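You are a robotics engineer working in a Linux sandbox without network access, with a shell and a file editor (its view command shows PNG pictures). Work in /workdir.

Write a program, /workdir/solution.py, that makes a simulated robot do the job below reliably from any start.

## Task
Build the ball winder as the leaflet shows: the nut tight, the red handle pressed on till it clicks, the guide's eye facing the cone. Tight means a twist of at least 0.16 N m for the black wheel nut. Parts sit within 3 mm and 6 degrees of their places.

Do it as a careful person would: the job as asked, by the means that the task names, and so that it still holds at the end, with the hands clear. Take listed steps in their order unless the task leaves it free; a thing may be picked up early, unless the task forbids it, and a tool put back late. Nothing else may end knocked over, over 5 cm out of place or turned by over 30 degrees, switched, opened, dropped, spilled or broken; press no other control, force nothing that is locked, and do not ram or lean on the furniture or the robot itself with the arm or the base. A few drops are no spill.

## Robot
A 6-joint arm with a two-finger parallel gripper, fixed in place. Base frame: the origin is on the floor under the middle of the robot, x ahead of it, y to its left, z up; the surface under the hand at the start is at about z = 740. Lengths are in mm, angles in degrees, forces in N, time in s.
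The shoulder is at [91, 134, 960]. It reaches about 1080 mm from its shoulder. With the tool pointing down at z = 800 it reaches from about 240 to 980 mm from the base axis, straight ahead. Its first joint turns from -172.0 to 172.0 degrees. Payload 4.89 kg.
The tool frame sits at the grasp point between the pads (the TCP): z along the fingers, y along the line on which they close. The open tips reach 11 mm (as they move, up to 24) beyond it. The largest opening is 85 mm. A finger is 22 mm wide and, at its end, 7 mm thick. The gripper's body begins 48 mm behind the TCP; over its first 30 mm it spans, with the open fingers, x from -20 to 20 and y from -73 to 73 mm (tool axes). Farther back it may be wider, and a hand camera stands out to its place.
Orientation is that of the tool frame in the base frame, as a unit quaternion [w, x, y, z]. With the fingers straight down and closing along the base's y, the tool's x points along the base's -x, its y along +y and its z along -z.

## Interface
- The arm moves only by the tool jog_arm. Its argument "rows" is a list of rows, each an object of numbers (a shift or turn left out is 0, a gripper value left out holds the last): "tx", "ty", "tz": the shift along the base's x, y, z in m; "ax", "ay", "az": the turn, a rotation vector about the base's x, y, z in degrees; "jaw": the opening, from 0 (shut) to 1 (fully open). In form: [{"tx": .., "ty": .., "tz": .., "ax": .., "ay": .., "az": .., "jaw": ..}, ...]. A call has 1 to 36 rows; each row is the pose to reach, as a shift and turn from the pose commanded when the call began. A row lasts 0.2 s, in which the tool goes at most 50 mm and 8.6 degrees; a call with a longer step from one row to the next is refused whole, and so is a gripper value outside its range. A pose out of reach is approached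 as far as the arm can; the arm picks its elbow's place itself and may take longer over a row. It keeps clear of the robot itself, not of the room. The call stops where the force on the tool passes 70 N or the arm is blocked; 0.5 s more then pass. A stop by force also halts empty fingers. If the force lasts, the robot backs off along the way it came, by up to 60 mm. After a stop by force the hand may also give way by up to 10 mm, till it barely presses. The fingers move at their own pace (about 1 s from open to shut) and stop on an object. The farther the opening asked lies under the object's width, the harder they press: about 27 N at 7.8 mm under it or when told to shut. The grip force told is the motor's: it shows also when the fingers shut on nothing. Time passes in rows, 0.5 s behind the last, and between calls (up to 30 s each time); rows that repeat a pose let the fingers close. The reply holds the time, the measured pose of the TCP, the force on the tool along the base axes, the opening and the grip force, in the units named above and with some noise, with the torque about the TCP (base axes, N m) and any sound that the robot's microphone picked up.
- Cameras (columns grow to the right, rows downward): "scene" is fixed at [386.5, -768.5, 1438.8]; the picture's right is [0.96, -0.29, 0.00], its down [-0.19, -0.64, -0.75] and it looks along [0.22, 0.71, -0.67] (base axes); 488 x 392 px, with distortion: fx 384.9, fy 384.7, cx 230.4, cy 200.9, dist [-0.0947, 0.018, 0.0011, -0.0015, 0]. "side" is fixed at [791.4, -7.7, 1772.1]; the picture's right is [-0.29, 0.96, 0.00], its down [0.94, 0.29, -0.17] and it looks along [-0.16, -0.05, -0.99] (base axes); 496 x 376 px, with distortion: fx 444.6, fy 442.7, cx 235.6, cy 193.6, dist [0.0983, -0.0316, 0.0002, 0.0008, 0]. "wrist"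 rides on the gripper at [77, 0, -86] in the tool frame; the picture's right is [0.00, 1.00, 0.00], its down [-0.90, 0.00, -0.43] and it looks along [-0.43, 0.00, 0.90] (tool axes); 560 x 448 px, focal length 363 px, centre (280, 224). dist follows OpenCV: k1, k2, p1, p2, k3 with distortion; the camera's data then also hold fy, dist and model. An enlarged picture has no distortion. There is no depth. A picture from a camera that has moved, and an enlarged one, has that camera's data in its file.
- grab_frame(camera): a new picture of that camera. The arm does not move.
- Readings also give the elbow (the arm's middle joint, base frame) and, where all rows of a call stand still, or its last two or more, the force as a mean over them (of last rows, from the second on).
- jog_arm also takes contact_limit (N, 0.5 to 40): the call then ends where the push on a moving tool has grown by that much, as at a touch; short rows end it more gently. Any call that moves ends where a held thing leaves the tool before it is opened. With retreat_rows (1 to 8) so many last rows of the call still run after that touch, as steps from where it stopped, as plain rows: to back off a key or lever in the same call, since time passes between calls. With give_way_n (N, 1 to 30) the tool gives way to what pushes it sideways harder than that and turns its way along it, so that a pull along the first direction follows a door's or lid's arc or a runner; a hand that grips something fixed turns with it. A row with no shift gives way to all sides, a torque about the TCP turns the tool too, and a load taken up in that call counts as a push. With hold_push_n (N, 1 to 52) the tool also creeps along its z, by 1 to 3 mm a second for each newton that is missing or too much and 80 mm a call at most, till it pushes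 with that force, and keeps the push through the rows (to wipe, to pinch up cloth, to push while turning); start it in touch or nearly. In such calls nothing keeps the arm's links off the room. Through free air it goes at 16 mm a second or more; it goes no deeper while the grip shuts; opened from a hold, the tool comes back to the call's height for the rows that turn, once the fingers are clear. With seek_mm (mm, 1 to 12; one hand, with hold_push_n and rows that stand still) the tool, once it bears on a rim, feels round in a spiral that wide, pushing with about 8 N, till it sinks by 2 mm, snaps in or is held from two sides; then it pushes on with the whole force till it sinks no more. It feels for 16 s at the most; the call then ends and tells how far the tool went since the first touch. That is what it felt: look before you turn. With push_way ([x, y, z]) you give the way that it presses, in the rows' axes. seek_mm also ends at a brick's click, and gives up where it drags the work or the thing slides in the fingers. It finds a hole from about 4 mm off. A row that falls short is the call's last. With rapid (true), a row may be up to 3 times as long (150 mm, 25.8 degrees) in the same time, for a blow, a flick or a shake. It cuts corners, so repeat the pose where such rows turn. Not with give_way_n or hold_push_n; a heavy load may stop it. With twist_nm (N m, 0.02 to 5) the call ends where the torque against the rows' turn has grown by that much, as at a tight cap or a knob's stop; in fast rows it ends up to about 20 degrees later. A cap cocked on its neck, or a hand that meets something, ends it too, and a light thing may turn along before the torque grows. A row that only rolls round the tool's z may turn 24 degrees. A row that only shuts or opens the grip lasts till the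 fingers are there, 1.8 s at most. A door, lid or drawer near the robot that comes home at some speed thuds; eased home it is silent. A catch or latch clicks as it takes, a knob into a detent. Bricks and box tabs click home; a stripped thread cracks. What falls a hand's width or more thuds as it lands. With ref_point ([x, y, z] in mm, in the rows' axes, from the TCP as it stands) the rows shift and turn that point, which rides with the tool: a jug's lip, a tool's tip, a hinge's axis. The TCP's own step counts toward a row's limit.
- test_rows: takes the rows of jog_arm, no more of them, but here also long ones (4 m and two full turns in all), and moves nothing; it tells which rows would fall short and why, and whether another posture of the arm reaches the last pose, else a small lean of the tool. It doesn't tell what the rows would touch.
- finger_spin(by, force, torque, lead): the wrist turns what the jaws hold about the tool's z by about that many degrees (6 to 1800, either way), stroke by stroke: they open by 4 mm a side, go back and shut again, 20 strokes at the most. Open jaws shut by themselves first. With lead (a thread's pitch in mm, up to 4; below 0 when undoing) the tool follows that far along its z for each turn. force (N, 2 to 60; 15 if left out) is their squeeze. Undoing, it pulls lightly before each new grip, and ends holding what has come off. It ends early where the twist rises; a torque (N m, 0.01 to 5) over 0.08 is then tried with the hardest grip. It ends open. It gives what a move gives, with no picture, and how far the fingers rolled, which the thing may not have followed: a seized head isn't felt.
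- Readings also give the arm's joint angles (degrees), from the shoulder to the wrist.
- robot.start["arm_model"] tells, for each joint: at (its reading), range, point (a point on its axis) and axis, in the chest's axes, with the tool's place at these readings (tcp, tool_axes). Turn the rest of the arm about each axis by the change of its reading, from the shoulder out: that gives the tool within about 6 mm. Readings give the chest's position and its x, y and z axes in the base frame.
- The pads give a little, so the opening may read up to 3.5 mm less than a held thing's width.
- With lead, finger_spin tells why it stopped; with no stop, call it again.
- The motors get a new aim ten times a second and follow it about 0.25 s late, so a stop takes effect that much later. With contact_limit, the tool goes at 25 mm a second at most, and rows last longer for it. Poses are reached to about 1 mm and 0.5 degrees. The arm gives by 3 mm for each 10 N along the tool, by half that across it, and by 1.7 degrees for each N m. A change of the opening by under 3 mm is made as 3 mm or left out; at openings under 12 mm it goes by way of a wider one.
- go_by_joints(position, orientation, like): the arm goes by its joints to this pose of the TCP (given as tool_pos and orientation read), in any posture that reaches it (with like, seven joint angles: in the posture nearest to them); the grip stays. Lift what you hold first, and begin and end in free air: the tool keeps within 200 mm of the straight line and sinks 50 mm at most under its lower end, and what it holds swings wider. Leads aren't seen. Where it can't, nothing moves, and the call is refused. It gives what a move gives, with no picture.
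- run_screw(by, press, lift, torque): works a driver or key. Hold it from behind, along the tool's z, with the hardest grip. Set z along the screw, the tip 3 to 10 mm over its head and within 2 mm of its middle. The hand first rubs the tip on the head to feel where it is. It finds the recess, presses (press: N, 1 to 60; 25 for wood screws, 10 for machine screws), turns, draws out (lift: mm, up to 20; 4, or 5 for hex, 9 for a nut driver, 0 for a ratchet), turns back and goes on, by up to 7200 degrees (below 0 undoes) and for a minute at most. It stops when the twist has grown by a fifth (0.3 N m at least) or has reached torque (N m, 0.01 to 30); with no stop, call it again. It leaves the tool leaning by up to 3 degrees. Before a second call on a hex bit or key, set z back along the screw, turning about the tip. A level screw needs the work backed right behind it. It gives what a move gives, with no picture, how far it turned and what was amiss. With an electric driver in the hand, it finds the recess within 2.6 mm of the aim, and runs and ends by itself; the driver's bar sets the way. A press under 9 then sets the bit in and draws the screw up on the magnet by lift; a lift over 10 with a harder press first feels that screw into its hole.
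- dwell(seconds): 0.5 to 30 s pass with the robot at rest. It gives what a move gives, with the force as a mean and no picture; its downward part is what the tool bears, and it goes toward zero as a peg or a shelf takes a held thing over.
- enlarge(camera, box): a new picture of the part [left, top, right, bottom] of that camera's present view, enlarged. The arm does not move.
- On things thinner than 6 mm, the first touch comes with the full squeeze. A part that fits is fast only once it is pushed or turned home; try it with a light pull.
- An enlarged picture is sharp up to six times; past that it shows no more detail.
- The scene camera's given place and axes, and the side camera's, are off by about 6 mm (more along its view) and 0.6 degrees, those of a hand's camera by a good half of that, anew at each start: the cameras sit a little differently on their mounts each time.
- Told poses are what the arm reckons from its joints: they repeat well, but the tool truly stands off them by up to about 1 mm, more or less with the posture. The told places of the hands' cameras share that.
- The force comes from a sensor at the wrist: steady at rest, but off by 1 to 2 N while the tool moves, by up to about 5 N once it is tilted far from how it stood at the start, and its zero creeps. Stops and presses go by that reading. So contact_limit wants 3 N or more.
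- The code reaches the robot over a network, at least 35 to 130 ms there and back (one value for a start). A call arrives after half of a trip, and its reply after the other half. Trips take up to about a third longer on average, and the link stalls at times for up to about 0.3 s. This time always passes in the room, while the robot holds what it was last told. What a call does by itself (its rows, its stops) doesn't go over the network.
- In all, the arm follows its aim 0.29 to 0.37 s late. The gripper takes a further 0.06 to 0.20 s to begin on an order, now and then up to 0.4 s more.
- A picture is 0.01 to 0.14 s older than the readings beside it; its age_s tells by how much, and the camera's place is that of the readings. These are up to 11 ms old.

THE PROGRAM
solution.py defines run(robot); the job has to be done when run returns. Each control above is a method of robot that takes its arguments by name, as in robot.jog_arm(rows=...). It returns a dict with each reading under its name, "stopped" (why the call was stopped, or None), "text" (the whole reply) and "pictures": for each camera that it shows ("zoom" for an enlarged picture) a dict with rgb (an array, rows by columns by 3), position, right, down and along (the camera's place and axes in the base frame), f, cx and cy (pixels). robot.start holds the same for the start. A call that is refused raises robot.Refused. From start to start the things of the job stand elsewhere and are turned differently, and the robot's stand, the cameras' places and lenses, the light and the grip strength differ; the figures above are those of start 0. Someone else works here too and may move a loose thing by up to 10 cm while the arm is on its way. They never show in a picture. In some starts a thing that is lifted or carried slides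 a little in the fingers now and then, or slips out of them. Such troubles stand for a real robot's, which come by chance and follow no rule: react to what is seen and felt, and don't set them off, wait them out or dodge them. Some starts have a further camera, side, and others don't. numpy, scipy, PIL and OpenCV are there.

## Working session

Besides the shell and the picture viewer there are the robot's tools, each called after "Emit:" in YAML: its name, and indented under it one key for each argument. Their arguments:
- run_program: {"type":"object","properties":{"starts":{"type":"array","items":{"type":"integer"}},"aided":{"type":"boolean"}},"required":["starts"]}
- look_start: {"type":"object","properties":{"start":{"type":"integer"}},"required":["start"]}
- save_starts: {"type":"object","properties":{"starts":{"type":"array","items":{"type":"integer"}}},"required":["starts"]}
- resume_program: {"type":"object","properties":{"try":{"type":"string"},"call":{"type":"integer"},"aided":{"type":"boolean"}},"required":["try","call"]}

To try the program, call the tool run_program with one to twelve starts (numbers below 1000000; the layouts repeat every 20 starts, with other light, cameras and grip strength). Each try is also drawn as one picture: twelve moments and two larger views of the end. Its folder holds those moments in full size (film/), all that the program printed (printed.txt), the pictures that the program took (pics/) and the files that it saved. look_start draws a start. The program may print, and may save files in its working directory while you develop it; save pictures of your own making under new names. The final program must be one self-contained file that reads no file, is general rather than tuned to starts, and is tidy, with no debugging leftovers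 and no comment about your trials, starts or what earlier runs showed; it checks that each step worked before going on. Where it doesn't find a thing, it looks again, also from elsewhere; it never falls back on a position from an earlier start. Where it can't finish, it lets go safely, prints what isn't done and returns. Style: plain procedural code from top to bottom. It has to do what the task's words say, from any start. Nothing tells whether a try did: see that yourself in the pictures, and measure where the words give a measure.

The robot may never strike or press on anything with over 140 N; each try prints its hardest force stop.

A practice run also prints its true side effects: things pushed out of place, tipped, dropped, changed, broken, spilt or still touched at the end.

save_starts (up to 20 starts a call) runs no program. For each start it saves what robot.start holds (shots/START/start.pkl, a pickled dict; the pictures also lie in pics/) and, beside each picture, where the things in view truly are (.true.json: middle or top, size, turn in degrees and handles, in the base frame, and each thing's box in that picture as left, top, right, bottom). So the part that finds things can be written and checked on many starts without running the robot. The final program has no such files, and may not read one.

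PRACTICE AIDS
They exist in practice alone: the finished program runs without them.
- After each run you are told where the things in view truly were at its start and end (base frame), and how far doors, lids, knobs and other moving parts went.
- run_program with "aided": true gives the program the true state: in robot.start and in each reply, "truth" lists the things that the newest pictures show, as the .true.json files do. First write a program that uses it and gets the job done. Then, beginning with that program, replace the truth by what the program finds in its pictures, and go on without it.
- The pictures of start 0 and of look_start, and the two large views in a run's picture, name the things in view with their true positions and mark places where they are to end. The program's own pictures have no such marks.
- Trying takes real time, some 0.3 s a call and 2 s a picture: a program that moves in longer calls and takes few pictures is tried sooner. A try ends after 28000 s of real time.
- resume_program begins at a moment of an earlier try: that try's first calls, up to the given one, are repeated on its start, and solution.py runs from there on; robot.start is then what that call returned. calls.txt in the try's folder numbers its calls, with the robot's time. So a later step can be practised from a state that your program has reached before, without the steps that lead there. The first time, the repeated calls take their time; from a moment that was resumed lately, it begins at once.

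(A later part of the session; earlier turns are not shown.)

```bash
cd /workdir && cat src/g_grip.py && cat dev/x8.py dev/final.py dev/build.sh
```

```text
# ---------------------------------------------------------------- gripping
# A grip is the tool's pose in a part's frame: spun round the part's axis, then leant over sideways.

LEANS = (0, -15, 15, -30, 30, -45, 45, -60, 60, -90, 90, -135, 135)
# The nut is turned about the tool's axis, and the handle's side has to be in the camera's view.
FITTING_LEANS = {"nut": (0,), "handle": (0, -15, -30, -45, -60, -90, 90)}


def tilt_of(pose):
    return angle_between(pose[:3, 2], Z)


@functools.lru_cache(maxsize=1024)
def leant_grip(kind, spin, lean, tilts):
    """The grip that bears on most of a part, with the tips clear of what it rests on at these tilts; and on how much."""
    part, points = PARTS[kind], carry(turn(-spin * Z), SHAPES[kind]["points"])
    tool = turn(lean * Y) @ DOWN
    across, along = tool[:3, 0], tool[:3, 2]
    tips = np.stack(np.meshgrid(np.arange(-24, 24.1, 0.5), 0.0, np.arange(-12, 90, 0.5)), -1).reshape(-1, 3)
    for tilt in tilts:
        up = carry(turn(np.copysign(tilt, lean) * Y), Z)
        floor = part["zone"][0] if tilt == 0 else (points @ up).min() + 2.2
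        tips = tips[tips @ up - 11 * abs(across @ up) >= floor - 0.01]
    heights = np.arange(0.5, points[:, 2].max())
    zone = (part["zone"][0] < heights) & (heights < part["zone"][1])
    wide = distances(SHAPES[kind], carry(turn(spin * Z), np.outer(heights, Z) + (part["width"] / 2 + 0.8) * Y)) < 0
    axis = np.outer(heights, Z) - tips[:, None]
    aside, deep = np.abs(axis @ across), -axis @ along
    on_pad = np.tanh(np.maximum(np.minimum(11 - aside, np.minimum(deep, 36 - deep)), 0) / 2)
    borne = on_pad[:, zone].sum(1) - 4 * ((aside < 13.5) & (deep > 0))[:, wide].sum(1) - 0.001 * np.abs(tips[:, 0])
    return shift(*tips[borne.argmax()]) @ tool @ shift(z=-tip_reach(part["width"])), borne.max()


def way_in(kind, grip):
    """How far the tool has to draw back along its axis to be clear of the part."""
    ahead = carry(inverse(grip), SHAPES[kind]["points"])
    aside = np.abs(ahead[:, 0])
    return tip_reach(PARTS[kind]["width"]) - ahead[aside <= max(25, aside.min()), 2].min() + 14


def hand_room(world, kind, pose, grip, opening, things, rise):
    """Least gap round the hand as it comes to a part or leaves it, and as it lifts or lowers the part."""
    tool, width = pose @ grip, PARTS[kind]["width"]
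    if abs(tool[2, 1]) > 0.36 or tool[2, 2] > -0.45:
        return -1.0
    own, back = things + [(SHAPES[kind], pose)], way_in(kind, grip)
    gap, low = clearance(world, tool, opening, own)
    if min(gap, low) < 0.8:
        return -1.0
    gaps = [gap] + [clearance(world, tool @ shift(z=-share * back), opening, own)[0] for share in (0.25, 0.6, 1)]
    gaps += [clearance(world, shift(*share * rise) @ tool, width, things)[0] for share in (0, 0.5, 1)]
    return min(gaps)


def plan_grip(world, thing, seat, rise, leans=LEANS):
    """The most upright grip that can take the thing up and lower it onto the seat; None if there is none."""
    kind, things = thing["kind"], obstacles(world, thing)
    part = PARTS[kind]
    spins = range(0, 360, 90 if kind == "guide" else 15)
    tilts = [tilt_of(pose) for pose in (thing["pose"], seat)]
    rests = tuple(0 if tilt < 25 else round(tilt) for tilt in tilts)
    others = [(SHAPES[other["kind"]], other["pose"]) for other in world["loose"] if other is not thing]
    if min(room_left(placed(shift(*share * rise) @ seat, filling(kind)), others) for share in (0, 0.5, 1)) < 2:
        return None

    def merit(pose, grip, opening, way):
        gap = hand_room(world, kind, pose, grip, opening, things, way)
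        return -np.inf if gap < 1.2 else min(gap, 4.0) - abs(wrist_roll(pose @ grip)) / 200

    def cost(lean):
        """Steep grips are best; leant to its own side, the camera sees a part end on."""
        return max(abs(tilt - abs(lean)) for tilt in tilts) / 20 + 0.8 * (15 < lean < 90)

    best = (-np.inf, None)
    for lean in sorted(leans, key=cost):
        if best[0] > 3.5 - cost(lean) or cost(lean) > 3.9:
            break
        leant = [leant_grip(kind, spin % 180 if kind == "guide" else 0, lean, rests) for spin in spins]
        grips = [turn(spin * Z) @ grip for spin, (grip, _) in zip(spins, leant)]
        ends = [merit(seat, grip, part["width"] + 9, rise) - max(5 - borne, 0) if borne > 1.5 else -np.inf
                for grip, (_, borne) in zip(grips, leant)]
        for opening, penalty in ((part["width"] + 15, 0), (part["width"] + 8, 1)):
            for k, grip in enumerate(grips):
                twins = range(len(grips)) if part["round"] else (k, k - 2) if kind == "guide" else (k,)
                end = max(twins, key=lambda twin: ends[twin])
                if ends[end] > -np.inf and abs((thing["pose"] @ grip)[2, 1]) < 0.14 + 0.2 * (kind == "guide"):
                    value = (merit(thing["pose"], grip, opening, 40 * Z) + ends[end]) / 2 - penalty - cost(lean)
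                    if value > best[0]:
                        best = (value, {"grip": grip, "opening": opening, "spin": spins[k] - spins[end], "lean": lean})
    return best[1]


def take_hold(world, thing, plan):
    """Look at a loose part once more from close by, then go in and grip it."""
    kind, grip = thing["kind"], plan["grip"]
    back = way_in(kind, grip)
    trace("PLAN", kind, plan["opening"], plan["spin"], plan["lean"], thing["pose"] @ grip)
    set_jaw(world, plan["opening"])
    travel(world, thing["pose"] @ grip @ shift(z=-back))
    there = look_again(world, thing)
    forget(world, thing)
    world["lost"] = thing["pose"][:3, 3]
    if not there:
        raise Trouble(f"the {kind} is not where it was")
    tool = thing["pose"] @ grip
    near = tool @ shift(z=8 - back)
    if follow(world, straight(world["aim"], near, 4, False) + straight(near, tool, 4), contact_limit=6)["stopped"]:
        trace("stopped", said(world["reply"]))
        slide(world, tool @ shift(z=-back))
        raise Trouble(f"the fingers met something on the way to the {kind}")
    set_jaw(world, 0)
    pose = thing["pose"] @ turn(plan["spin"] * Z)
    seat = inverse(world["tool"]) @ pose
    world["held"] = {"kind": kind, "from": pose, "grip": shift(y=-seat[1, 3]) @ seat}
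    trace("gripped", kind, world["width"], world["reply"]["gripper_force"], seat)
    if abs(world["width"] - PARTS[kind]["width"]) > 4:
        let_go(world)
        raise Trouble(f"the grip on the {kind} is wrong")


def check_grip(world):
    """Measure how the held part sits in the fingers: as it was gripped, slid down in them, or also tipped."""
    held = world["held"]
    thing = SHAPES[held["kind"]]
    points = carry(world["tool"] @ held["grip"], thing["points"])
    view = close_up(world, np.vstack([points, points - 15 * Z]), 6)
    pose, axes = world["tool"] @ held["grip"], world["tool"] @ shift(z=15)
    others = in_the_way(world) + [(BOARD, world["board"])]
    still = refine(thing, view, pose, (0.25, 0.3, 0.25, 0.2, 0.2, 0.2), axes, others, rough=False)
    slid = max((refine(thing, view, shift(z=-drop) @ pose, (0.25, 0.25, 2, 0.2, 0.2, 0.2), None, others, rough=False)
                for drop in range(-3, 25, 3)), key=lambda result: result[1])
    tipped = max((refine(thing, view, axes @ turn(angle * Y) @ inverse(axes) @ start, (4, 0.15, 4, 0.2, 5, 0.2), axes, others)
                  for start in (pose, slid[0]) for angle in (0, -10, 10, -20, 20)[:1 if slid[1] > 0.88 else None]),
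                 key=lambda result: result[1])
    for tag, (p, q) in zip(("still", "slid", "tipped"), (still, slid, tipped)):
        trace("in hand", tag, (p - pose)[:3, 3], turn_between(pose, p), q, world["width"])
    pose, quality = max(still, (slid[0], slid[1] - 0.04), (tipped[0], tipped[1] - 0.12), key=lambda result: result[1])
    if quality > 0.45:
        held["grip"] = inverse(world["tool"]) @ pose
    return quality > 0.45


def let_go(world):
    """Open the fingers and draw them back from the part."""
    held, world["held"] = world["held"], None
    set_jaw(world, max(world["width"], PARTS[held["kind"]]["width"]) + 9)
    slide(world, world["aim"] @ shift(z=-way_in(held["kind"], inverse(held["grip"]))), 12)


def set_down(world, rest):
    """Stand or lay the held part on the bench, turned another way if there is no room for the arm as it is."""
    held, spot = world["held"], shift(*rest[:3, 3])
    rest = max((spot @ turn(heading * Z) @ inverse(spot) @ rest for heading in (0, 90, -90, 180)),
               key=lambda pose: min(room_at(world, shift(z=8) @ pose @ inverse(held["grip"])), 0))
    travel(world, shift(z=28) @ rest @ inverse(held["grip"]))
    check_grip(world)
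    over, end = (shift(z=z) @ rest @ inverse(held["grip"]) for z in (6, -8))
    follow(world, straight(world["aim"], over, 4, False) + straight(over, end, 2, False), contact_limit=5)
    trace("set down", inverse(rest) @ world["tool"] @ held["grip"], said(world["reply"]))
    thing = {"kind": held["kind"], "pose": rest}
    world["lost"] = rest[:3, 3]
    let_go(world)
    if look_again(world, thing):
        world["loose"].append(thing)


def free_places(world):
    """The roomiest points of bare bench between the robot and the board, each with its room."""
    set_jaw(world, OPEN)
    if not look_from(world, bench_point(world, -190, 0), 520, (0, 12, 25.5)):
        return []
    view = take_stock(world)
    bare = cv2.medianBlur(np.uint8(colour_maps(view)["bench"] > 0.3), 5) * unhidden(view)
    room = cv2.distanceTransform(np.pad(bare[1:-1, 1:-1], 1), cv2.DIST_L2, 3) * 520 / view["f"]
    points = np.array([bench_point(world, x, y) for x in range(-260, -99, 20) for y in range(-340, 341, 20)])
    rooms = sample(room, pixels(view, carry(inverse(view["eye"]), points)))
    places = []
    for k in np.argsort(-rooms):
        if rooms[k] > 45 and all(np.linalg.norm(points[k] - point) > 110 for point, _ in places):
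            places.append((points[k], rooms[k]))
    return places[:4]


def ways_aside(world, thing, places, rest=None):
    """Yields the poses on the free places that a part can be moved to, each with its grip; by default in its usual rest."""
    kind = thing["kind"]
    rest = PARTS[kind]["rests"][0] if rest is None else rest
    for point, room in places:
        for heading in bearing(point - SHOULDER) + np.array([180, 90, -90, 0]):
            pose = resting(SHAPES[kind], turn(heading * Z) @ rest, point, world["bench"])
            plan = room > SHAPES[kind]["radius"] + 10 and plan_grip(world, thing, pose, 30 * Z)
            if plan:
                yield pose, plan


def put_aside(world, thing, ways):
    """Move a part by the first of these ways; tells whether there was one."""
    for pose, plan in ways:
        take_hold(world, thing, plan)
        set_down(world, pose)
        return True
    return False


def imagine(world, thing, pose):
    """The world as it would be with a loose thing at another pose, and that thing."""
    moved = dict(thing, pose=pose)
    return dict(world, loose=[moved if other is thing else other for other in world["loose"]]), moved


def can_grip(world, thing):
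    return plan_grip(world, thing, thing["pose"], 0 * Z) is not None


def neighbours(world, poses, reach):
    """The loose parts within reach of any of these poses, the nearest first."""
    gaps = [(min(np.linalg.norm((thing["pose"] - pose)[:2, 3]) for pose in poses), k) for k, thing in enumerate(world["loose"])]
    return [world["loose"][k] for gap, k in sorted(gaps) if gap < reach and world["loose"][k]["kind"] != "offcut"]


def clear_seat(world, thing, seat):
    """Put aside a part that could not be gripped any more once this one is fitted; tells whether one was moved."""
    after, _ = imagine(world, thing, seat)
    for other in neighbours(world, [seat], SHAPES[thing["kind"]]["radius"] + 90):
        if other is not thing and not can_grip(after, other) and can_grip(world, other):
            places = free_places(world)
            unmoved = is_loose(world, other) and is_loose(world, thing)
            return not unmoved or put_aside(world, other, ways_aside(world, other, places))
    return False


def lowest_tips(tool):
    """The lowest point of the shut finger tips."""
    spheres = placed(tool, hand_beads(0))
    bottoms = spheres[:, :3] - spheres[:, 3:] * Z
    return bottoms[bottoms[:, 2] < bottoms[:, 2].min() + 0.4].mean(0)


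def tips_over(world, point):
    """The roomiest pose that holds the shut finger tips at a point and can be reached from above; None if there is none."""
    things, choices = obstacles(world), []
    for axis in [-Z] + [carry(turn(heading * Z) @ turn(25 * Y), -Z) for heading in range(0, 360, 45)]:
        for roll in range(-150, 151, 30):
            tool = rolled_tool(point, axis, roll)
            tool = shift(*point - lowest_tips(tool)) @ tool
            room = min(6, *(clearance(world, shift(z=rise) @ tool, 0, things)[0] for rise in (0, 20, 45, 80)))
            choices.append((room - 0.005 * abs(roll) - 50 * (1 + axis[2]) if room > 2 else -np.inf, tool))
        if max(merit for merit, _ in choices) > 2:
            break
    merit, tool = max(choices, key=lambda choice: choice[0])
    return tool if merit > -np.inf else None


def touch(world, point, reach=8.0):
    """Lower the shut finger tips onto something at this point; its height, or None if they meet nothing."""
    tool = tips_over(world, point + reach * Z)
    if tool is None:
        return None
    set_jaw(world, 0)
    travel(world, tool)
    return lowest_tips(world["tool"])[2] if feel(world, shift(z=-2 * reach) @ tool, 4, 1.5) else None


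def top_over(thing, point):
    """The highest point of a part over a point inside it (part's frame)."""
    column = carry(thing["pose"], point) + np.outer(np.arange(70, 0, -0.5), Z)
    return column[np.maximum(distances(SHAPES[thing["kind"]], carry(inverse(thing["pose"]), column)), 0).argmin()]


def drag(world, thing):
    """Press the finger tips on a part that can't be gripped, and draw it to where it can; tells whether there was a way."""
    tops = [top_over(thing, SHAPES[thing["kind"]]["middle"] * [1, 1, share]) for share in (1, 1.2, 0.7, 1.4, 0.4)]
    holds = [(top, tool) for top in tops if (tool := tips_over(world, top + 12 * Z)) is not None]
    if not holds:
        return False
    top, tool = min(holds, key=lambda hold: round(hold[1][2, 2], 2))
    spheres, things = placed(thing["pose"], filling(thing["kind"])), obstacles(world, thing)
    ways = [carry(turn(heading * Z), length * X) for length in (30, 55, 80) for heading in range(0, 360, 30)]
    rooms = [[room_left(placed(shift(*share * way), spheres), things) for share in (0, 0.3, 0.6, 1)] for way in ways]
    for room, way in sorted(zip(rooms, ways), key=lambda pair: np.linalg.norm(pair[1]) - 2 * min(pair[0][-1], 30)):
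        hand = min(min(clearance(world, shift(*share * way - 12 * Z) @ tool, 0, things)) for share in (0.3, 0.6, 1))
        if hand > 0 and min(room) > min(room[0], 0) - 1 and can_grip(*imagine(world, thing, shift(*way) @ thing["pose"])):
            touched = touch(world, top, 12.0) is not None
            forget(world, thing)
            world["lost"] = top
            if touched:
                follow(world, straight(world["aim"], shift(*way) @ world["aim"], 3), hold_push_n=6, push_way=[0, 0, -1])
                trace("dragged", way, world["tool"], said(world["reply"]))
            slide(world, shift(z=40) @ world["aim"], 8)
            return True
    return False


def better_ways(world, thing, places, fits):
    """Yields ways aside after which a part fits, or can at least be brought into its usual rest."""
    for pose, plan in ways_aside(world, thing, places):
        if fits(*imagine(world, thing, pose)):
            yield pose, plan
    rest = lying(90) if tilt_of(thing["pose"]) > 125 else shift(*-thing["pose"][:3, 3]) @ thing["pose"]
    for pose, plan in ways_aside(world, thing, places[:2], rest):
        after, moved = imagine(world, thing, pose)
        if fits(after, moved) or any(fits(*imagine(after, moved, last)) for last, _ in ways_aside(after, moved, places[:2])):
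            yield pose, plan


def make_room(world, thing, seat, fits):
    """Move the part, or else a neighbour of it or of its seat, so that the part can be fitted."""
    places = free_places(world)
    if not is_loose(world, thing) or put_aside(world, thing, better_ways(world, thing, places, fits)):
        return
    others = [other for other in neighbours(world, [thing["pose"], seat], 200) if other is not thing]
    if not can_grip(dict(world, loose=[thing]), thing) and drag(world, thing):
        return
    if not any(put_aside(world, other, ways_aside(world, other, places)) for other in others):
        if not any(not can_grip(world, other) and drag(world, other) for other in [thing] + others):
            raise Trouble(f"there is no way to grip the {thing['kind']}")
exec(open('/workdir/dev/load.py').read())
tag,w=pickle.load(open('/workdir/cases/w_028_start46.pkl','rb'))[-5]
th=[t for t in w['loose'] if t['kind']=='nut'][0]
g=leant_grip('nut',0,135,(180,90))[0]
for spin in range(0,360,15):
    T=th['pose']@turn(spin*Z)@g
    if abs(wrap(bearing(T[:3,2])+78))<5: G=turn(spin*Z)@g; break
goal=th['pose']@G@shift(z=-way_in('nut',G)); w['width']=43
def st(tool):
    wrist, side, link = wrist_axes(tool[:3, 3], tool[:3,2]); end = wrist - 100 * link - 127 * side
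    return round(np.linalg.norm(end - SHOULDER - 7 * side))
print(brief(goal),room_at(w,goal),wrist_roll(goal),from_shoulder(goal),st(goal))
last=lifted(goal,950); print(brief(last))
for p in straight(last,goal): print(brief(p),room_at(w,p),st(p))
for p in swing(w['aim'],last,45,-0.15)[::3]: print(brief(p),round(room_at(w,p)),round(from_shoulder(p)),st(p),round(wrist_roll(p)))
import glob,re,ast
s=''.join(open(f).read() for f in sorted(glob.glob('/workdir/src/*.py')))
out=[]
for l in s.split('\n'):
    t=l.strip()
    if t.startswith('trace(') or t.startswith('for tag, ') or t=='before = world["tool"]': continue
    out.append(l)
s='\n'.join(out).rstrip('\n')+'\n'
s=s.replace(', "lean": lean}','}')
ast.parse(s); assert 'trace' not in s and 'said(' not in s
open('/workdir/solution.py','w').write(s)
print(len(s.split('\n')),'lines; longest',max(map(len,s.split('\n'))))
#!/bin/bash
cd /workdir; cat src/*.py dev/devlib.py "$@" > solution.py; python3 -c "import ast;ast.parse(open('solution.py').read())"
```

```bash
cd /workdir && cat src/h_job.py src/y_world.py src/z_run.py
```

```text
# ---------------------------------------------------------------- the steps


def level_board(world):
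    """Feel the board's height, which the pictures tell only roughly."""
    for spot in ([0, -100, 0], [0, 75, 0]):
        height = touch(world, carry(world["board"], spot))
        if height is not None:
            rise = height - world["board"][2, 3]
            world["bench"] += rise
            for pose in [world["board"], world["leaflet"]] + [thing["pose"] for thing in world["loose"]]:
                pose[2, 3] += rise
            trace("board height", height)
            return slide(world, shift(z=60) @ world["aim"])


def prepare(world):
    """Find the board and the parts, and measure the board closely."""
    world.update(sights=[], loose=[], blur=5.0)
    find_board(world)
    measure_board(world, 280, (0, 120, -120))
    survey(world, bench_point(world, 0, 0))
    level_board(world)
    set_jaw(world, OPEN)
    measure_board(world, 185, (-140, -50, 40, 130))
    world["ready"] = True


def fetch(world, kind, seat):
    """Get a part into the hand, gripped so that it can go onto the seat."""
    fits = functools.partial(plan_grip, seat=seat, rise=(PARTS[kind]["entry"] + 26) * seat[:3, 2],
                             leans=FITTING_LEANS.get(kind, LEANS))
    for _ in range(6):
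        things = [thing for thing in world["loose"] if thing["kind"] == kind]
        whole = things and not set(missing(world)) - {"offcut"}
        survey(world, (things[0]["pose"][:3, 3] + seat[:3, 3]) / 2 if whole else world["lost"])
        things = [thing for thing in world["loose"] if thing["kind"] == kind]
        if not things:
            raise Trouble(f"no {kind} is to be seen")
        if clear_seat(world, things[0], seat):
            continue
        for thing in things:
            plan = fits(world, thing)
            if plan:
                return take_hold(world, thing, plan)
        make_room(world, things[0], seat, fits)
    raise Trouble(f"the {kind} can't be gripped")


def height_over(world, seat):
    return (inverse(seat) @ world["tool"] @ world["held"]["grip"])[2, 3]


def tap_round(world, seat, home):
    """Lift the part a little and lower it again, all round the first try, till it goes in.

    The guide is too long to be rubbed over the board: it would tip in the fingers.
    """
    first = shift(z=3) @ world["aim"]
    spots = np.vstack([ring(1.4, 0, corners=6), ring(2.7, 0, corners=12)])
    for over in (shift(*spot) @ first for spot in spots):
        rows = [shift(z=3) @ world["aim"], over, over] + straight(over, shift(z=-22) @ over, 2, False)
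        follow(world, rows, contact_limit=6)
        trace("tap", inverse(seat) @ world["tool"] @ world["held"]["grip"], said(world["reply"]))
        if height_over(world, seat) < PARTS["guide"]["entry"] - 4:
            break
    if height_over(world, seat) > home:
        feel(world, shift(z=-14) @ world["aim"], 10, 2.0)


def lower_onto(world, seat, home):
    """Bring the held part over its pin or socket and lower it till it is within home mm of its seat."""
    held = world["held"]
    entry = PARTS[held["kind"]]["entry"]
    travel(world, seat @ shift(z=entry + 26) @ inverse(held["grip"]))
    for _ in range(3):
        seen = check_grip(world)
        if not seen or min(clearance(world, seat @ inverse(held["grip"]), world["width"], obstacles(world), slack=7)) < -6:
            raise Trouble(f"the {held['kind']} does not sit right in the fingers")
        over, end = (seat @ shift(z=z) @ inverse(held["grip"]) for z in (entry + 5, -4))
        follow(world, straight(world["aim"], over, 4, False) + straight(over, end, 3, False), contact_limit=6)
        trace("down", inverse(seat) @ world["tool"] @ held["grip"], said(world["reply"]))
        if height_over(world, seat) > home:
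            check_grip(world)
        if held["kind"] == "guide" and height_over(world, seat) > entry - 4:
            tap_round(world, seat, home)
        elif height_over(world, seat) > home:
            note(world, world["robot"].jog_arm(rows=[{}], hold_push_n=10, seek_mm=3, push_way=(-seat[:3, 2]).tolist()))
            trace("seek", inverse(seat) @ world["tool"] @ held["grip"], said(world["reply"]))
        if height_over(world, seat) <= home:
            return
        slide(world, shift(*(entry + 14 - height_over(world, seat)) * seat[:3, 2]) @ world["aim"], 6)
    raise Trouble(f"the {held['kind']} does not go onto its place")


def tighten(world, seat):
    """Run the nut down its thread till the twist rises, then try it with more than the twist asked for."""
    robot, held = world["robot"], world["held"]
    tool, height = world["tool"], height_over(world, seat)
    for _ in range(8):
        reply = note(world, robot.finger_spin(by=900, force=15, torque=0.24, lead=1.0))
        trace("spin", world["tool"], said(reply))
        height = max(height - abs(reply["fingers rolled"]) / 360, 0.0)
        tool[2, 3] = seat[2, 3] + height + PARTS["nut"]["zone"][0] + tip_reach(PARTS["nut"]["width"])
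        follow(world, swing(world["aim"], rolled_tool(tool[:3, 3], -Z, 0), 3.0))
        held["grip"] = inverse(world["tool"]) @ seat @ shift(z=height)
        if "twist" in str(reply["stopped"]):
            set_jaw(world, 0)
            before = world["tool"]
            reply = note(world, robot.jog_arm(rows=[{"az": -0.6 * k} for k in range(1, 31)], twist_nm=0.21))
            trace("twist", turn_between(before, world["tool"]), height, said(reply))
            if "torque" in str(reply["stopped"]):
                return
    let_go(world)
    raise Trouble("the nut does not get tight")


def press_handle(world, seat):
    """Press on the handle with the shut finger tips till it clicks."""
    if touch(world, carry(seat, (HANDLE_LENGTH + 3) * Z)) is None:
        return False
    home = False
    for force in (22, 30, 40):
        if not home:
            feel(world, shift(z=-16) @ world["aim"], force, 1.5)
            height = lowest_tips(world["tool"])[2] - seat[2, 3] - HANDLE_LENGTH
            trace("press", force, height, said(world["reply"]))
            home = height < 0.5 or height < 1.5 and "snap" in world["heard"]
    slide(world, shift(z=35) @ world["aim"])
    set_jaw(world, 60)
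    return home


def place_of(world, name):
    """Where a part belongs in the finished winder."""
    _, base, place = STEPS[name]
    return (world["board"] if base == "board" else place_of(world, base)) @ place


def pin_of(world, name):
    """Frame of the upright axis that a fitted part can turn round."""
    base = STEPS[name][1]
    return shift(*place_of(world, name if base == "board" else base)[:3, 3])


def misfit(world, name):
    """How far a fitted part stands too high and is turned from its place; None if it isn't seen there."""
    kind, thing = STEPS[name][0], world["built"][name]
    place, pin, others = place_of(world, name), pin_of(world, name), in_the_way(world, thing) + [(BOARD, world["board"])]
    turning = {"spindle": 12, "cone": 4, "handle": 3, "guide": 1}.get(kind, 0)
    middle = carry(place, SHAPES[kind]["middle"])
    for heading in (None, 0, 90, -90):
        if heading is not None or not in_view(world, middle):
            set_jaw(world, OPEN)
            if not look_from(world, middle, 260, (25.5, 38), bearing(middle - SHOULDER) + (heading or 0) + np.array([0, 20, -20])):
                continue
        view = close_up(world, carry(place, SHAPES[kind]["points"]), 10)
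        pose, quality = refine(SHAPES[kind], view, thing["pose"], (0.3, 0.3, 0.3 if kind == "handle" else 3, 0, 0, turning), pin, others)
        if kind == "wheel":
            pose, sure = turn_wheel(view, pose, others)
            quality = min(quality, sure)
        if kind == "guide" and eye_is_across(view, pose, quality, others):
            del world["built"][name]
            world["loose"].append({"kind": kind, "pose": pose @ turn(90 * Z)})
            raise Trouble("the guide's eye does not face the cone")
        height, angle = (pose - place)[2, 3], turn_between(place, pose)[2]
        trace("misfit", name, height, angle, inverse(place) @ pose, quality)
        if quality > 0.6:
            return height, angle
    return None


def in_view(world, point):
    ahead = carry(inverse(world["tool"] @ CAMERA), point)
    return 90 < ahead[2] < 300 and np.abs(ahead[:2]).max() < 0.4 * ahead[2]


def true_up(world, name, angle):
    """Grip a fitted part again, turn it round its pin by this angle and push it down."""
    thing, pin = world["built"][name], pin_of(world, name)
    plan = plan_grip(world, thing, place_of(world, name), 0 * Z)
    if plan is None:
        raise Trouble(f"the {name} can't be gripped to set it right")
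    del world["built"][name]
    world["loose"].append(thing)
    take_hold(world, thing, plan)
    tool = world["aim"]
    follow(world, [pin @ turn(share * angle * Z) @ inverse(pin) @ tool for share in shares(abs(angle) / 2 + 1)])
    feel(world, shift(*-14 * place_of(world, name)[:3, 2]) @ world["aim"], 10, 2.0)
    thing["pose"] = place_of(world, name)
    world["built"][name] = thing
    let_go(world)


def secure(world, name):
    """Check that a fitted part sits in its place, and set it right if it doesn't."""
    kind, thing = STEPS[name][0], world["built"][name]
    for _ in range(4):
        found = misfit(world, name)
        if found is None:
            del world["built"][name]
            world["lost"] = thing["pose"][:3, 3]
            raise Trouble(f"the {name} is not on its place")
        height, angle = found
        pin = pin_of(world, name)
        thing["pose"] = pin @ turn(angle * Z) @ inverse(pin) @ place_of(world, name)
        if height < 2.4 and (abs(angle) < 3 or kind == "guide"):
            return
        thing["pose"][2, 3] += max(height, 0)
        true_up(world, name, -angle)
    raise Trouble(f"the {name} does not stay in its place")


def build(world, name):
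    """One step of the leaflet: put the part on, make it fast, and check it."""
    kind, base, place = STEPS[name]
    seat = (world["board"] if base == "board" else world["built"][base]["pose"]) @ place
    if name not in world["built"]:
        fetch(world, kind, seat)
        world["heard"] = ""
        try:
            lower_onto(world, seat, {"nut": 7.5, "handle": 4.0}.get(kind, 2.0))
        except Trouble:
            # A part that slips over its place may have dropped onto it; the step's check will tell.
            if kind != "nut" and not world["held"] and np.linalg.norm((world["lost"] - seat[:3, 3])[:2]) < 12:
                world["built"][name] = {"kind": kind, "pose": seat}
            raise
        if kind == "nut":
            tighten(world, seat)
        world["built"][name] = {"kind": kind, "pose": seat}
        let_go(world)
    if kind == "handle" and not press_handle(world, seat):
        if misfit(world, name) is None:
            del world["built"][name]
        raise Trouble("the handle has not clicked")
    secure(world, name)


def new_world(robot):
    """All that the program knows about the robot and the room."""
    lens = robot.start["pictures"]["wrist"]
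    world = {
        "robot": robot, "heard": "", "offset": np.zeros(3), "looks": 0, "mount": np.eye(4), "blur": 5.0, "sights": [],
        "lens": {"f": lens["f"], "middle": np.array([lens["cx"], lens["cy"]]), "size": np.array(lens["rgb"].shape[1::-1])},
        "bench": 740.0, "board": None, "leaflet": None, "ready": False,
        "loose": [], "built": {}, "held": None, "lost": np.array([650.0, 0.0, 740.0]), "done": set(),
        "dismissed": [], "misses": collections.Counter(),
    }
    note(world, robot.start)
    return world


def work(world):
    """Do whatever is still to do, from the state that things are in."""
    if world["held"]:
        set_down(world, world["held"]["from"])
    elif world["aim"][2, 3] < world["bench"] + 220:
        set_jaw(world, world["width"] + 9)
        slide(world, lifted(world["aim"], world["aim"][2, 3] + 60), 15)
    if not world["ready"]:
        prepare(world)
    for name in STEPS:
        if name not in world["done"] or name not in world["built"]:
            world["done"].discard(name)
            build(world, name)
            world["done"].add(name)
    for name in ("handle", "cone"):
        secure(world, name)


def withdraw(world):
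    """Let go of anything still held, where it rests on something, and take the hand well clear."""
    for _ in range(3):
        try:
            if world["held"]:
                depth = max(clearance(world, world["aim"], world["width"], [], slack=12)[1], 0)
                feel(world, shift(z=-depth) @ world["aim"], 5, 4.0)
                let_go(world)
            return slide(world, lifted(world["aim"], max(world["bench"] + 300, world["aim"][2, 3])))
        except (Trouble, world["robot"].Refused) as trouble:
            print(f"While withdrawing: {trouble}.")


def run(robot):
    world = new_world(robot)
    finished, troubles = False, collections.Counter()
    while not finished and sum(troubles.values()) < 20 and max(troubles.values(), default=0) < 4:
        try:
            work(world)
            finished = True
        except (Trouble, robot.Refused, ValueError, cv2.error) as trouble:
            print(f"Trouble: {trouble}.")
            trace(said(world["reply"]))
            troubles[str(trouble), len(world["done"])] += 1
            world["dismissed"] = []
    withdraw(world)
    undone = [name for name in STEPS if name not in world["done"] or name not in world["built"]]
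    if finished:
        print("The ball winder is built.")
    else:
        print("Not done: " + (", ".join(undone) or "the last check of the handle and the cone") + ".")
```

```bash
cd /workdir && cat src/a_geom.py src/b_kit.py src/c_fit.py
```

```text
import collections
import functools

import cv2
import numpy as np
from scipy.spatial import ConvexHull
from scipy.spatial.transform import Rotation

# ---------------------------------------------------------------- frames

X, Y, Z = np.eye(3)


def shift(x=0.0, y=0.0, z=0.0):
    frame = np.eye(4)
    frame[:3, 3] = x, y, z
    return frame


def turn(vector):
    """Frame turned by a rotation vector in degrees."""
    frame = np.eye(4)
    frame[:3, :3] = cv2.Rodrigues(np.radians(np.asarray(vector, float)))[0]
    return frame


def nudge(six):
    return shift(*six[:3]) @ turn(six[3:6])


def inverse(frame):
    result = np.eye(4)
    result[:3, :3] = frame[:3, :3].T
    result[:3, 3] = -frame[:3, :3].T @ frame[:3, 3]
    return result


def carry(frame, points):
    return np.asarray(points, float) @ frame[:3, :3].T + frame[:3, 3]


def turn_between(a, b):
    """Rotation vector (degrees, base axes) that takes frame a to frame b."""
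    return Rotation.from_matrix(b[:3, :3] @ a[:3, :3].T).as_rotvec(degrees=True)


def bearing(vector):
    return float(np.degrees(np.arctan2(vector[1], vector[0])))


def wrap(angle):
    return (angle + 180.0) % 360.0 - 180.0


def angle_between(a, b):
    return float(np.degrees(np.arccos(np.clip(a @ b / np.linalg.norm(a) / np.linalg.norm(b), -1, 1))))


# ---------------------------------------------------------------- shapes


def ring(radius, z, x=0.0, y=0.0, corners=40):
    a = np.arange(corners) * 2 * np.pi / corners
    return np.stack([x + radius * np.cos(a), y + radius * np.sin(a), np.full(corners, float(z))], 1)


def lathe(profile, x=0.0, y=0.0, corners=40):
    return np.vstack([ring(radius, z, x, y, corners) for radius, z in profile])


def oblong(x0, x1, y0, y1, z):
    return np.array([[x0, y0, z], [x1, y0, z], [x1, y1, z], [x0, y1, z]], float)


def block(x0, x1, y0, y1, z0, z1):
    return np.vstack([oblong(x0, x1, y0, y1, z0), oblong(x0, x1, y0, y1, z1)])


def shape(solids, rims=()):
    """A thing as convex solids, plus closed lines that show on its faces."""
    pieces = list(solids) + list(rims)
    ends = np.cumsum([0] + [len(p) for p in pieces])
    spans = [np.arange(a, b) for a, b in zip(ends, ends[1:])]
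    points = np.vstack(pieces)
    middle = (points.min(0) + points.max(0)) / 2
    return {"points": points, "solids": spans[:len(solids)], "rims": spans[len(solids):],
            "faces": [np.unique(ConvexHull(s).equations.round(5), axis=0) for s in solids],
            "middle": middle, "radius": np.linalg.norm(points - middle, axis=1).max()}


def distances(thing, points):
    """Distance of each point (thing's frame) from the thing; negative inside."""
    return np.min([(points @ faces[:, :3].T + faces[:, 3]).max(1) for faces in thing["faces"]], axis=0)


# ---------------------------------------------------------------- the kit
# A part's frame sits in the middle of its underside, z up its axis.  The board's frame sits in the
# middle of its top face, y pointing from the wheel's pin to the guide's socket.

BOARD_HEIGHT = 18.0
WHEEL_PIN, SPINDLE_PIN, SOCKET = -55.2, 33.6, 117.05
SLANT = shift(z=42) @ turn(20 * Y)
CRANK = shift(42, 0, 14)
HANDLE_LENGTH = 50.8


def slanted_rim(radius):
    rim = ring(radius, 0)
    rim[:, 2] = SLANT[2, 3] - rim[:, 0] * SLANT[0, 2] / SLANT[2, 2]
    return rim


def eye_ring():
    loops = [ring(11.5 + 2.9 * np.cos(a), 2.9 * np.sin(a), corners=28) for a in np.radians([-90, -45, 0, 45, 90])]
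    return carry(shift(z=96.3) @ turn(90 * Y), np.vstack(loops))


BOARD = shape(
    [block(-60, 60, -140.2, 140.2, -BOARD_HEIGHT + 0.5, -1),
     lathe([(4.95, 0), (4.95, 33), (4, 33.9)], y=SPINDLE_PIN, corners=20),
     lathe([(4.95, 0), (4.95, 40.8), (4.5, 41.3)], y=WHEEL_PIN, corners=20),
     lathe([(3, 39), (3, 51.4), (2.4, 52)], y=WHEEL_PIN, corners=16)],
    [oblong(-60, 60, -140.2, 140.2, -1), oblong(-6.25, 6.25, SOCKET - 6.25, SOCKET + 6.25, -0.9)]
    + [ring(4.15, 0, 46.05 * a, 125.05 * b, 16) for a in (1, -1) for b in (1, -1)])
FITTINGS = shape([BOARD["points"][span] for span in BOARD["solids"][1:]], [BOARD["points"][BOARD["rims"][1]]])
CRANK_PIN = shape([lathe([(3.9, 13), (3.9, 34.9), (3.2, 35.6)], x=42, corners=16)], [ring(3.2, 35.6, x=42, corners=16)])

SHAPES = {
    "bush": shape([lathe([(13.5, 0), (14, 0.5), (14, 9.5), (13.5, 10)])], [ring(5.27, 10), ring(5.27, 0)]),
    "wheel": shape([lathe([(70, 1.6), (70, 11.6), (62, 13)], corners=64), lathe([(17, 0), (17, 28.7), (16, 29.7)]),
                    CRANK_PIN["points"][CRANK_PIN["solids"][0]]],
                   [ring(70, 11.6, corners=64), ring(5.2, 29.7)]),
    "nut": shape([lathe([(14.1, 3.3), (14.1, 13), (13, 14)]), lathe([(7, 0), (7, 5)], corners=20)],
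                 [ring(3.3, 14, corners=20), ring(3.3, 0, corners=20), ring(13, 14)]),
    "spindle": shape([np.vstack([ring(17.2, 0), ring(18.1, 0.9), slanted_rim(17.7)]),
                      carry(SLANT, lathe([(5, 0), (5, 28.3), (3.5, 29.8)], corners=20))],
                     [slanted_rim(17.3), carry(SLANT, ring(5, 28.3, corners=20)), carry(SLANT, ring(3.5, 29.8, corners=20))]),
    "cone": shape([lathe([(34.35, 0), (34.35, 3)]), lathe([(19.1, 2), (15.6, 82), (13, 85.2)])],
                  [ring(34.35, 3), ring(13, 85.2)]),
    "handle": shape([lathe([(10.5, 0), (11, 0.5), (11, 30)]),
                     lathe([(9, 15), (11, 29.7), (12.5, 42), (10.9, 47.8), (6.5, HANDLE_LENGTH)])],
                    [ring(10.5, 0), ring(4.7, 0, corners=20)]),
    "guide": shape([block(-6, 6, -6, 6, 0, 15), block(-8.95, 8.95, -8.95, 8.95, 14.2, 82.9), eye_ring()]),
    "offcut": shape([block(-35, 35, -35, 35, 0, 22)], [oblong(-35, 35, -35, 35, 22)]),
}
LEAFLET = shape([np.vstack([oblong(0, 3, -210, 210, 0), oblong(132, 135, -210, 210, 265)])])
LEAFLET_ROOM = shape([np.vstack([oblong(-4, 195, -215, 215, 0), oblong(128, 145, -215, 215, 270)]),
                      block(205, 600, -900, 900, 0, 1200)])
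UNSEEN = shape([block(-1500, 1500, -1500, 1500, -300, 0)])


def lying(tilt, spin=0.0):
    return turn(tilt * Y) @ turn(spin * Z)


# fitting: the colours of its pin or eye, the last solid of its shape.  rests: the ways it can lie, the usual one
# first.  zone: the stretch of its axis where the pads may bear; width: its width there.  entry: how far above its
# seat it is clear of its pin or socket.
STEEL = ["black", "cream"]
PARTS = {
    "bush": {"colours": ["brass", "glare"], "rests": [lying(0), lying(90)], "round": True,
             "width": 28, "zone": (2, 10), "entry": 34},
    "wheel": {"colours": ["beech", "brass", "glare"], "fitting": STEEL, "rests": [lying(0)], "round": False,
              "width": 34, "zone": (15.5, 30), "entry": 43},
    "nut": {"colours": ["black"], "rests": [lying(0), lying(90), lying(180)], "round": True,
            "width": 28, "zone": (4, 14), "entry": 12},
    "spindle": {"colours": ["walnut"], "fitting": STEEL, "rests": [lying(0), lying(90), lying(90, 90)], "round": False,
                "width": 36, "zone": (15, 36), "entry": 24},
    "cone": {"colours": ["cream", "pine", "glare"], "rests": [lying(0), lying(103)], "round": True,
             "width": 35, "zone": (30, 60), "entry": 30},
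    "handle": {"colours": ["red"], "rests": [lying(88), lying(0), lying(180)], "round": True,
               "width": 22, "zone": (7, 30), "entry": 22},
    "guide": {"colours": ["beech", "brass", "glare", "blue"], "fitting": ["blue"],
              "rests": [lying(0), lying(90), lying(87, 90)], "round": False,
              "width": 18, "zone": (48, 82), "entry": 14},
    "offcut": {"colours": ["pine", "cream", "glare"], "rests": [lying(0)], "round": False},
}

# Colours as seen against the bench: log(red / green), log(blue / green), log(green); a spread for each.
COLOURS = {
    "bench": [((0, 0, -0.15), (0.03, 0.045, 0.5))],
    "brass": [((0.33, -0.55, -0.2), (0.07, 0.2, 0.4)), ((0.17, -0.28, 0.4), (0.07, 0.12, 0.3)),
              ((0.2, -0.6, -0.6), (0.08, 0.25, 0.4))],
    "beech": [((0.34, -0.18, 0.1), (0.045, 0.07, 0.3)), ((0.25, -0.1, 0.5), (0.05, 0.07, 0.15))],
    "pine": [((0.22, 0.0, 0.25), (0.03, 0.05, 0.25))],
    "cream": [((0.14, 0.13, 0.45), (0.04, 0.07, 0.25))],
    "black": [((0.12, 0.22, -0.75), (0.04, 0.06, 0.35))],
    "walnut": [((0.4, -0.05, -0.9), (0.11, 0.15, 0.25))],
    "red": [((1.05, 0.1, -0.6), (0.18, 0.1, 0.4))],
    "blue": [((-0.2, 0.33, -0.15), (0.2, 0.09, 0.35))],
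    "teak": [((0.57, -0.05, -0.25), (0.08, 0.09, 0.25))],
}

# The job in the leaflet's order: for each step the kind of part, what it goes on, and its place there.
STEPS = {
    "spindle's bush": ("bush", "board", shift(0, SPINDLE_PIN, 0)),
    "wheel's bush": ("bush", "board", shift(0, WHEEL_PIN, 0)),
    "wheel": ("wheel", "board", shift(0, WHEEL_PIN, 10) @ turn(-90 * Z)),
    "nut": ("nut", "board", shift(0, WHEEL_PIN, 41.3)),
    "spindle": ("spindle", "board", shift(0, SPINDLE_PIN, 10) @ turn(90 * Z)),
    "cone": ("cone", "spindle", SLANT),
    "handle": ("handle", "wheel", CRANK),
    "guide": ("guide", "board", shift(0, SOCKET, -14) @ turn(90 * Z)),
}


# ---------------------------------------------------------------- fitting shapes to pictures


def pixels(view, points):
    """Pixel places of points given in the camera's frame."""
    return points[..., :2] / np.maximum(points[..., 2:], 1.0) * view["f"] + view["middle"]


def sample(image, places):
    flat = places.reshape(-1, places.shape[-2], 2).astype(np.float32)
    values = cv2.remap(image, flat[..., 0], flat[..., 1], cv2.INTER_LINEAR, borderMode=cv2.BORDER_REPLICATE)
    return values.reshape(places.shape[:-1] + image.shape[2:])


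def hidden(points, thing, pose, margin):
    """Which points (camera's frame) the thing covers, grown by the margin."""
    back = inverse(pose)
    local, eye = carry(back, points), back[:3, 3]
    covered = np.zeros(len(points), bool)
    for faces in thing["faces"]:
        near = faces[:, :3] @ eye + faces[:, 3] - margin
        far = local @ faces[:, :3].T + faces[:, 3] - margin
        cut = near / np.where(np.abs(near - far) < 1e-9, 1e-9, near - far)
        enter = np.where(near > 0, np.where(far > 0, 2.0, cut), 0.0).max(1)
        leave = np.where((near <= 0) & (far > 0), cut, 1.0).min(1)
        covered |= enter < leave
    return covered


def outline(thing, pose, view, covers):
    """Points (thing's frame) on the edges that the camera should see, and their normals in the picture."""
    flat = pixels(view, carry(pose, thing["points"]))
    loops = [span[cv2.convexHull(flat[span].astype(np.float32), returnPoints=False).ravel()]
             for span in thing["solids"]] + thing["rims"]
    first, second = np.concatenate(loops), np.concatenate([np.roll(loop, -1) for loop in loops])
    step = flat[second] - flat[first]
    length = np.linalg.norm(step, axis=1) + 1e-9
    ends = np.cumsum(length)
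    along = np.arange(0.0, ends[-1], max(np.clip(ends[-1] / 500, 1.0, 5.0), ends[-1] / 4000))
    index = np.searchsorted(ends, along)
    share = (1 - (ends[index] - along) / length[index])[:, None]
    points = thing["points"][first[index]] * (1 - share) + thing["points"][second[index]] * share
    normal = (step / length[:, None])[index][:, ::-1] * [1, -1]
    ahead = carry(pose, points)
    place = pixels(view, ahead)
    seen = (place > 3).all(1) & (place < view["size"] - 4).all(1) & (ahead[:, 2] > 30)
    seen[seen] = ~hidden(ahead[seen], thing, pose, -0.25)
    for other, other_pose, margin in covers:
        seen[seen] = ~hidden(ahead[seen], other, other_pose, margin)
    return points[seen], normal[seen]


def contrast(view, places, normal, blur):
    """Colour step across the normals; places is (..., points, 2)."""
    if blur not in view["slopes"]:
        smooth = cv2.GaussianBlur(view["lab"], (0, 0), blur)
        view["slopes"][blur] = [cv2.Sobel(smooth, cv2.CV_32F, k, 1 - k, scale=blur / 3.2) for k in (1, 0)]
    across, down = view["slopes"][blur]
    return np.linalg.norm(sample(across, places) * normal[:, :1] + sample(down, places) * normal[:, 1:], axis=-1)


def nearest_edges(view, place, normal, reach):
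    """Offset along each normal to the best edge within reach (pixels), and a weight for it."""
    offsets = np.arange(-np.ceil(reach) - 1, np.ceil(reach) + 1.1, 0.5)
    power = contrast(view, place + offsets[:, None, None] * normal, normal, 1.0)
    inner = power[1:-1]
    peaks = (inner >= power[:-2]) & (inner > power[2:])
    merit = np.sqrt(inner) * peaks * np.exp(-0.5 * (offsets[1:-1, None] / reach) ** 2)
    best, column = merit.argmax(0) + 1, np.arange(len(place))
    before, top, after = (power[np.clip(best + k, 0, len(offsets) - 1), column] for k in (-2, 0, 2))
    offset = offsets[best] + np.clip(0.5 * (before - after) / np.minimum(before - 2 * top + after, -1e-6), -1, 1)
    return offset, np.clip((top - 1.8) / 5.0, 0, 1) * (merit.max(0) > 0)


def linearise(thing, view, placing, x, covers):
    """The outline's pixels and normals, their change with each unknown, and the size of a pixel in mm."""
    pose = placing(x, view)
    points, normal = outline(thing, pose, view, covers(view))
    if len(points) < 12:
        return None
    ahead = carry(pose, points)
    place = pixels(view, ahead)
    change = [pixels(view, carry(placing(x + 0.01 * unit, view), points)) - place for unit in np.eye(len(x))]
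    return place, normal, np.array(change) / 0.01, ahead[:, 2].mean() / view["f"]


def rough_fit(thing, view, placing, spread, covers):
    """Random search for the unknowns that lay the outline on the strongest edges."""
    draws = np.random.default_rng(0).uniform(-1, 1, (900, len(spread)))
    draws[0] = 0
    x = np.zeros(len(spread))
    for width, blur_mm in ((2.0, 1.2), (0.8, 0.7), (0.3, 0.4)):
        line = linearise(thing, view, placing, x, covers)
        if line is None:
            break
        place, normal, change, scale = line
        thin = slice(None, None, 1 + len(place) // 160)
        steps = draws * spread * width
        moved = place[thin] + np.einsum("hk,knc->hnc", steps, change[:, thin])
        power = contrast(view, moved, normal[thin], float(np.clip(round(blur_mm / scale), 1, 8)))
        stray = (((x + steps) / np.maximum(spread, 1e-6)) ** 2).sum(1)
        x = x + steps[((power / (power + 12.0)).mean(1) - 0.002 * stray).argmax()]
    return x


def fine_fit(thing, views, placing, spread, covers, x=None, reaches=(1.5, 1.0, 0.7, 0.5, 0.5)):
    """Robust least squares on the edges; gives the unknowns and the share of the outline that lies on edges."""
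    spread = np.maximum(spread, 1e-4)
    x = np.zeros(len(spread)) if x is None else x
    quality = 0.0
    for reach in reaches:
        slopes, gaps, weights, slack = [], [], [], []
        for view in views:
            line = linearise(thing, view, placing, x, covers)
            if line is None:
                continue
            place, normal, change, scale = line
            offset, weight = nearest_edges(view, place, normal, max(reach / scale, 1.5))
            slopes.append((change * normal).sum(2).T * scale)
            gaps.append(offset * scale)
            weights.append(weight)
            slack.append(np.full(len(place), max(0.4, scale)))
        if not gaps:
            return x, 0.0
        slopes, gaps, weights, slack = map(np.concatenate, (slopes, gaps, weights, slack))
        noise = np.maximum(reach, slack) / 2.5
        step = np.zeros(len(x))
        for _ in range(6):
            trust = weights / (noise ** 2 + (gaps - slopes @ step) ** 2) * 40 * len(views) / len(gaps)
            step = np.linalg.solve((slopes.T * trust) @ slopes + np.diag(spread ** -2.0),
                                   (slopes.T * trust) @ gaps - x / spread ** 2)
        x = x + step
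        quality = float(np.mean((weights > 0.15) & (np.abs(gaps - slopes @ step) < slack)))
    return x, quality


def covers_in(view, others):
    """All that may hide a thing: the fingers, and others given as (shape, pose in the base frame)."""
    return view["covers"] + [(other, inverse(view["eye"]) @ pose, 0.6) for other, pose in others]


def refine(thing, view, pose, spread, axes=None, others=(), rough=True):
    """Better pose (base frame) of a thing in one picture, and how well it fits.

    spread: how far it may shift (mm) and turn (degrees) in the given frame, by default the base's axes at
    its middle.  others: (shape, pose) of things that may stand in front of it.
    """
    axes = shift(*carry(pose, thing["middle"])) if axes is None else axes
    before, after = inverse(view["eye"]) @ axes, inverse(axes) @ pose
    covered, spread = covers_in(view, others), np.asarray(spread, float)

    def placing(x, _):
        return before @ nudge(x) @ after

    starts = [np.zeros(6)] + ([rough_fit(thing, view, placing, spread, lambda _: covered)] if rough else [])
    x, quality = max((fine_fit(thing, [view], placing, spread, lambda _: covered, start) for start in starts),
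                     key=lambda result: result[1])
    return axes @ nudge(x) @ after, quality
```

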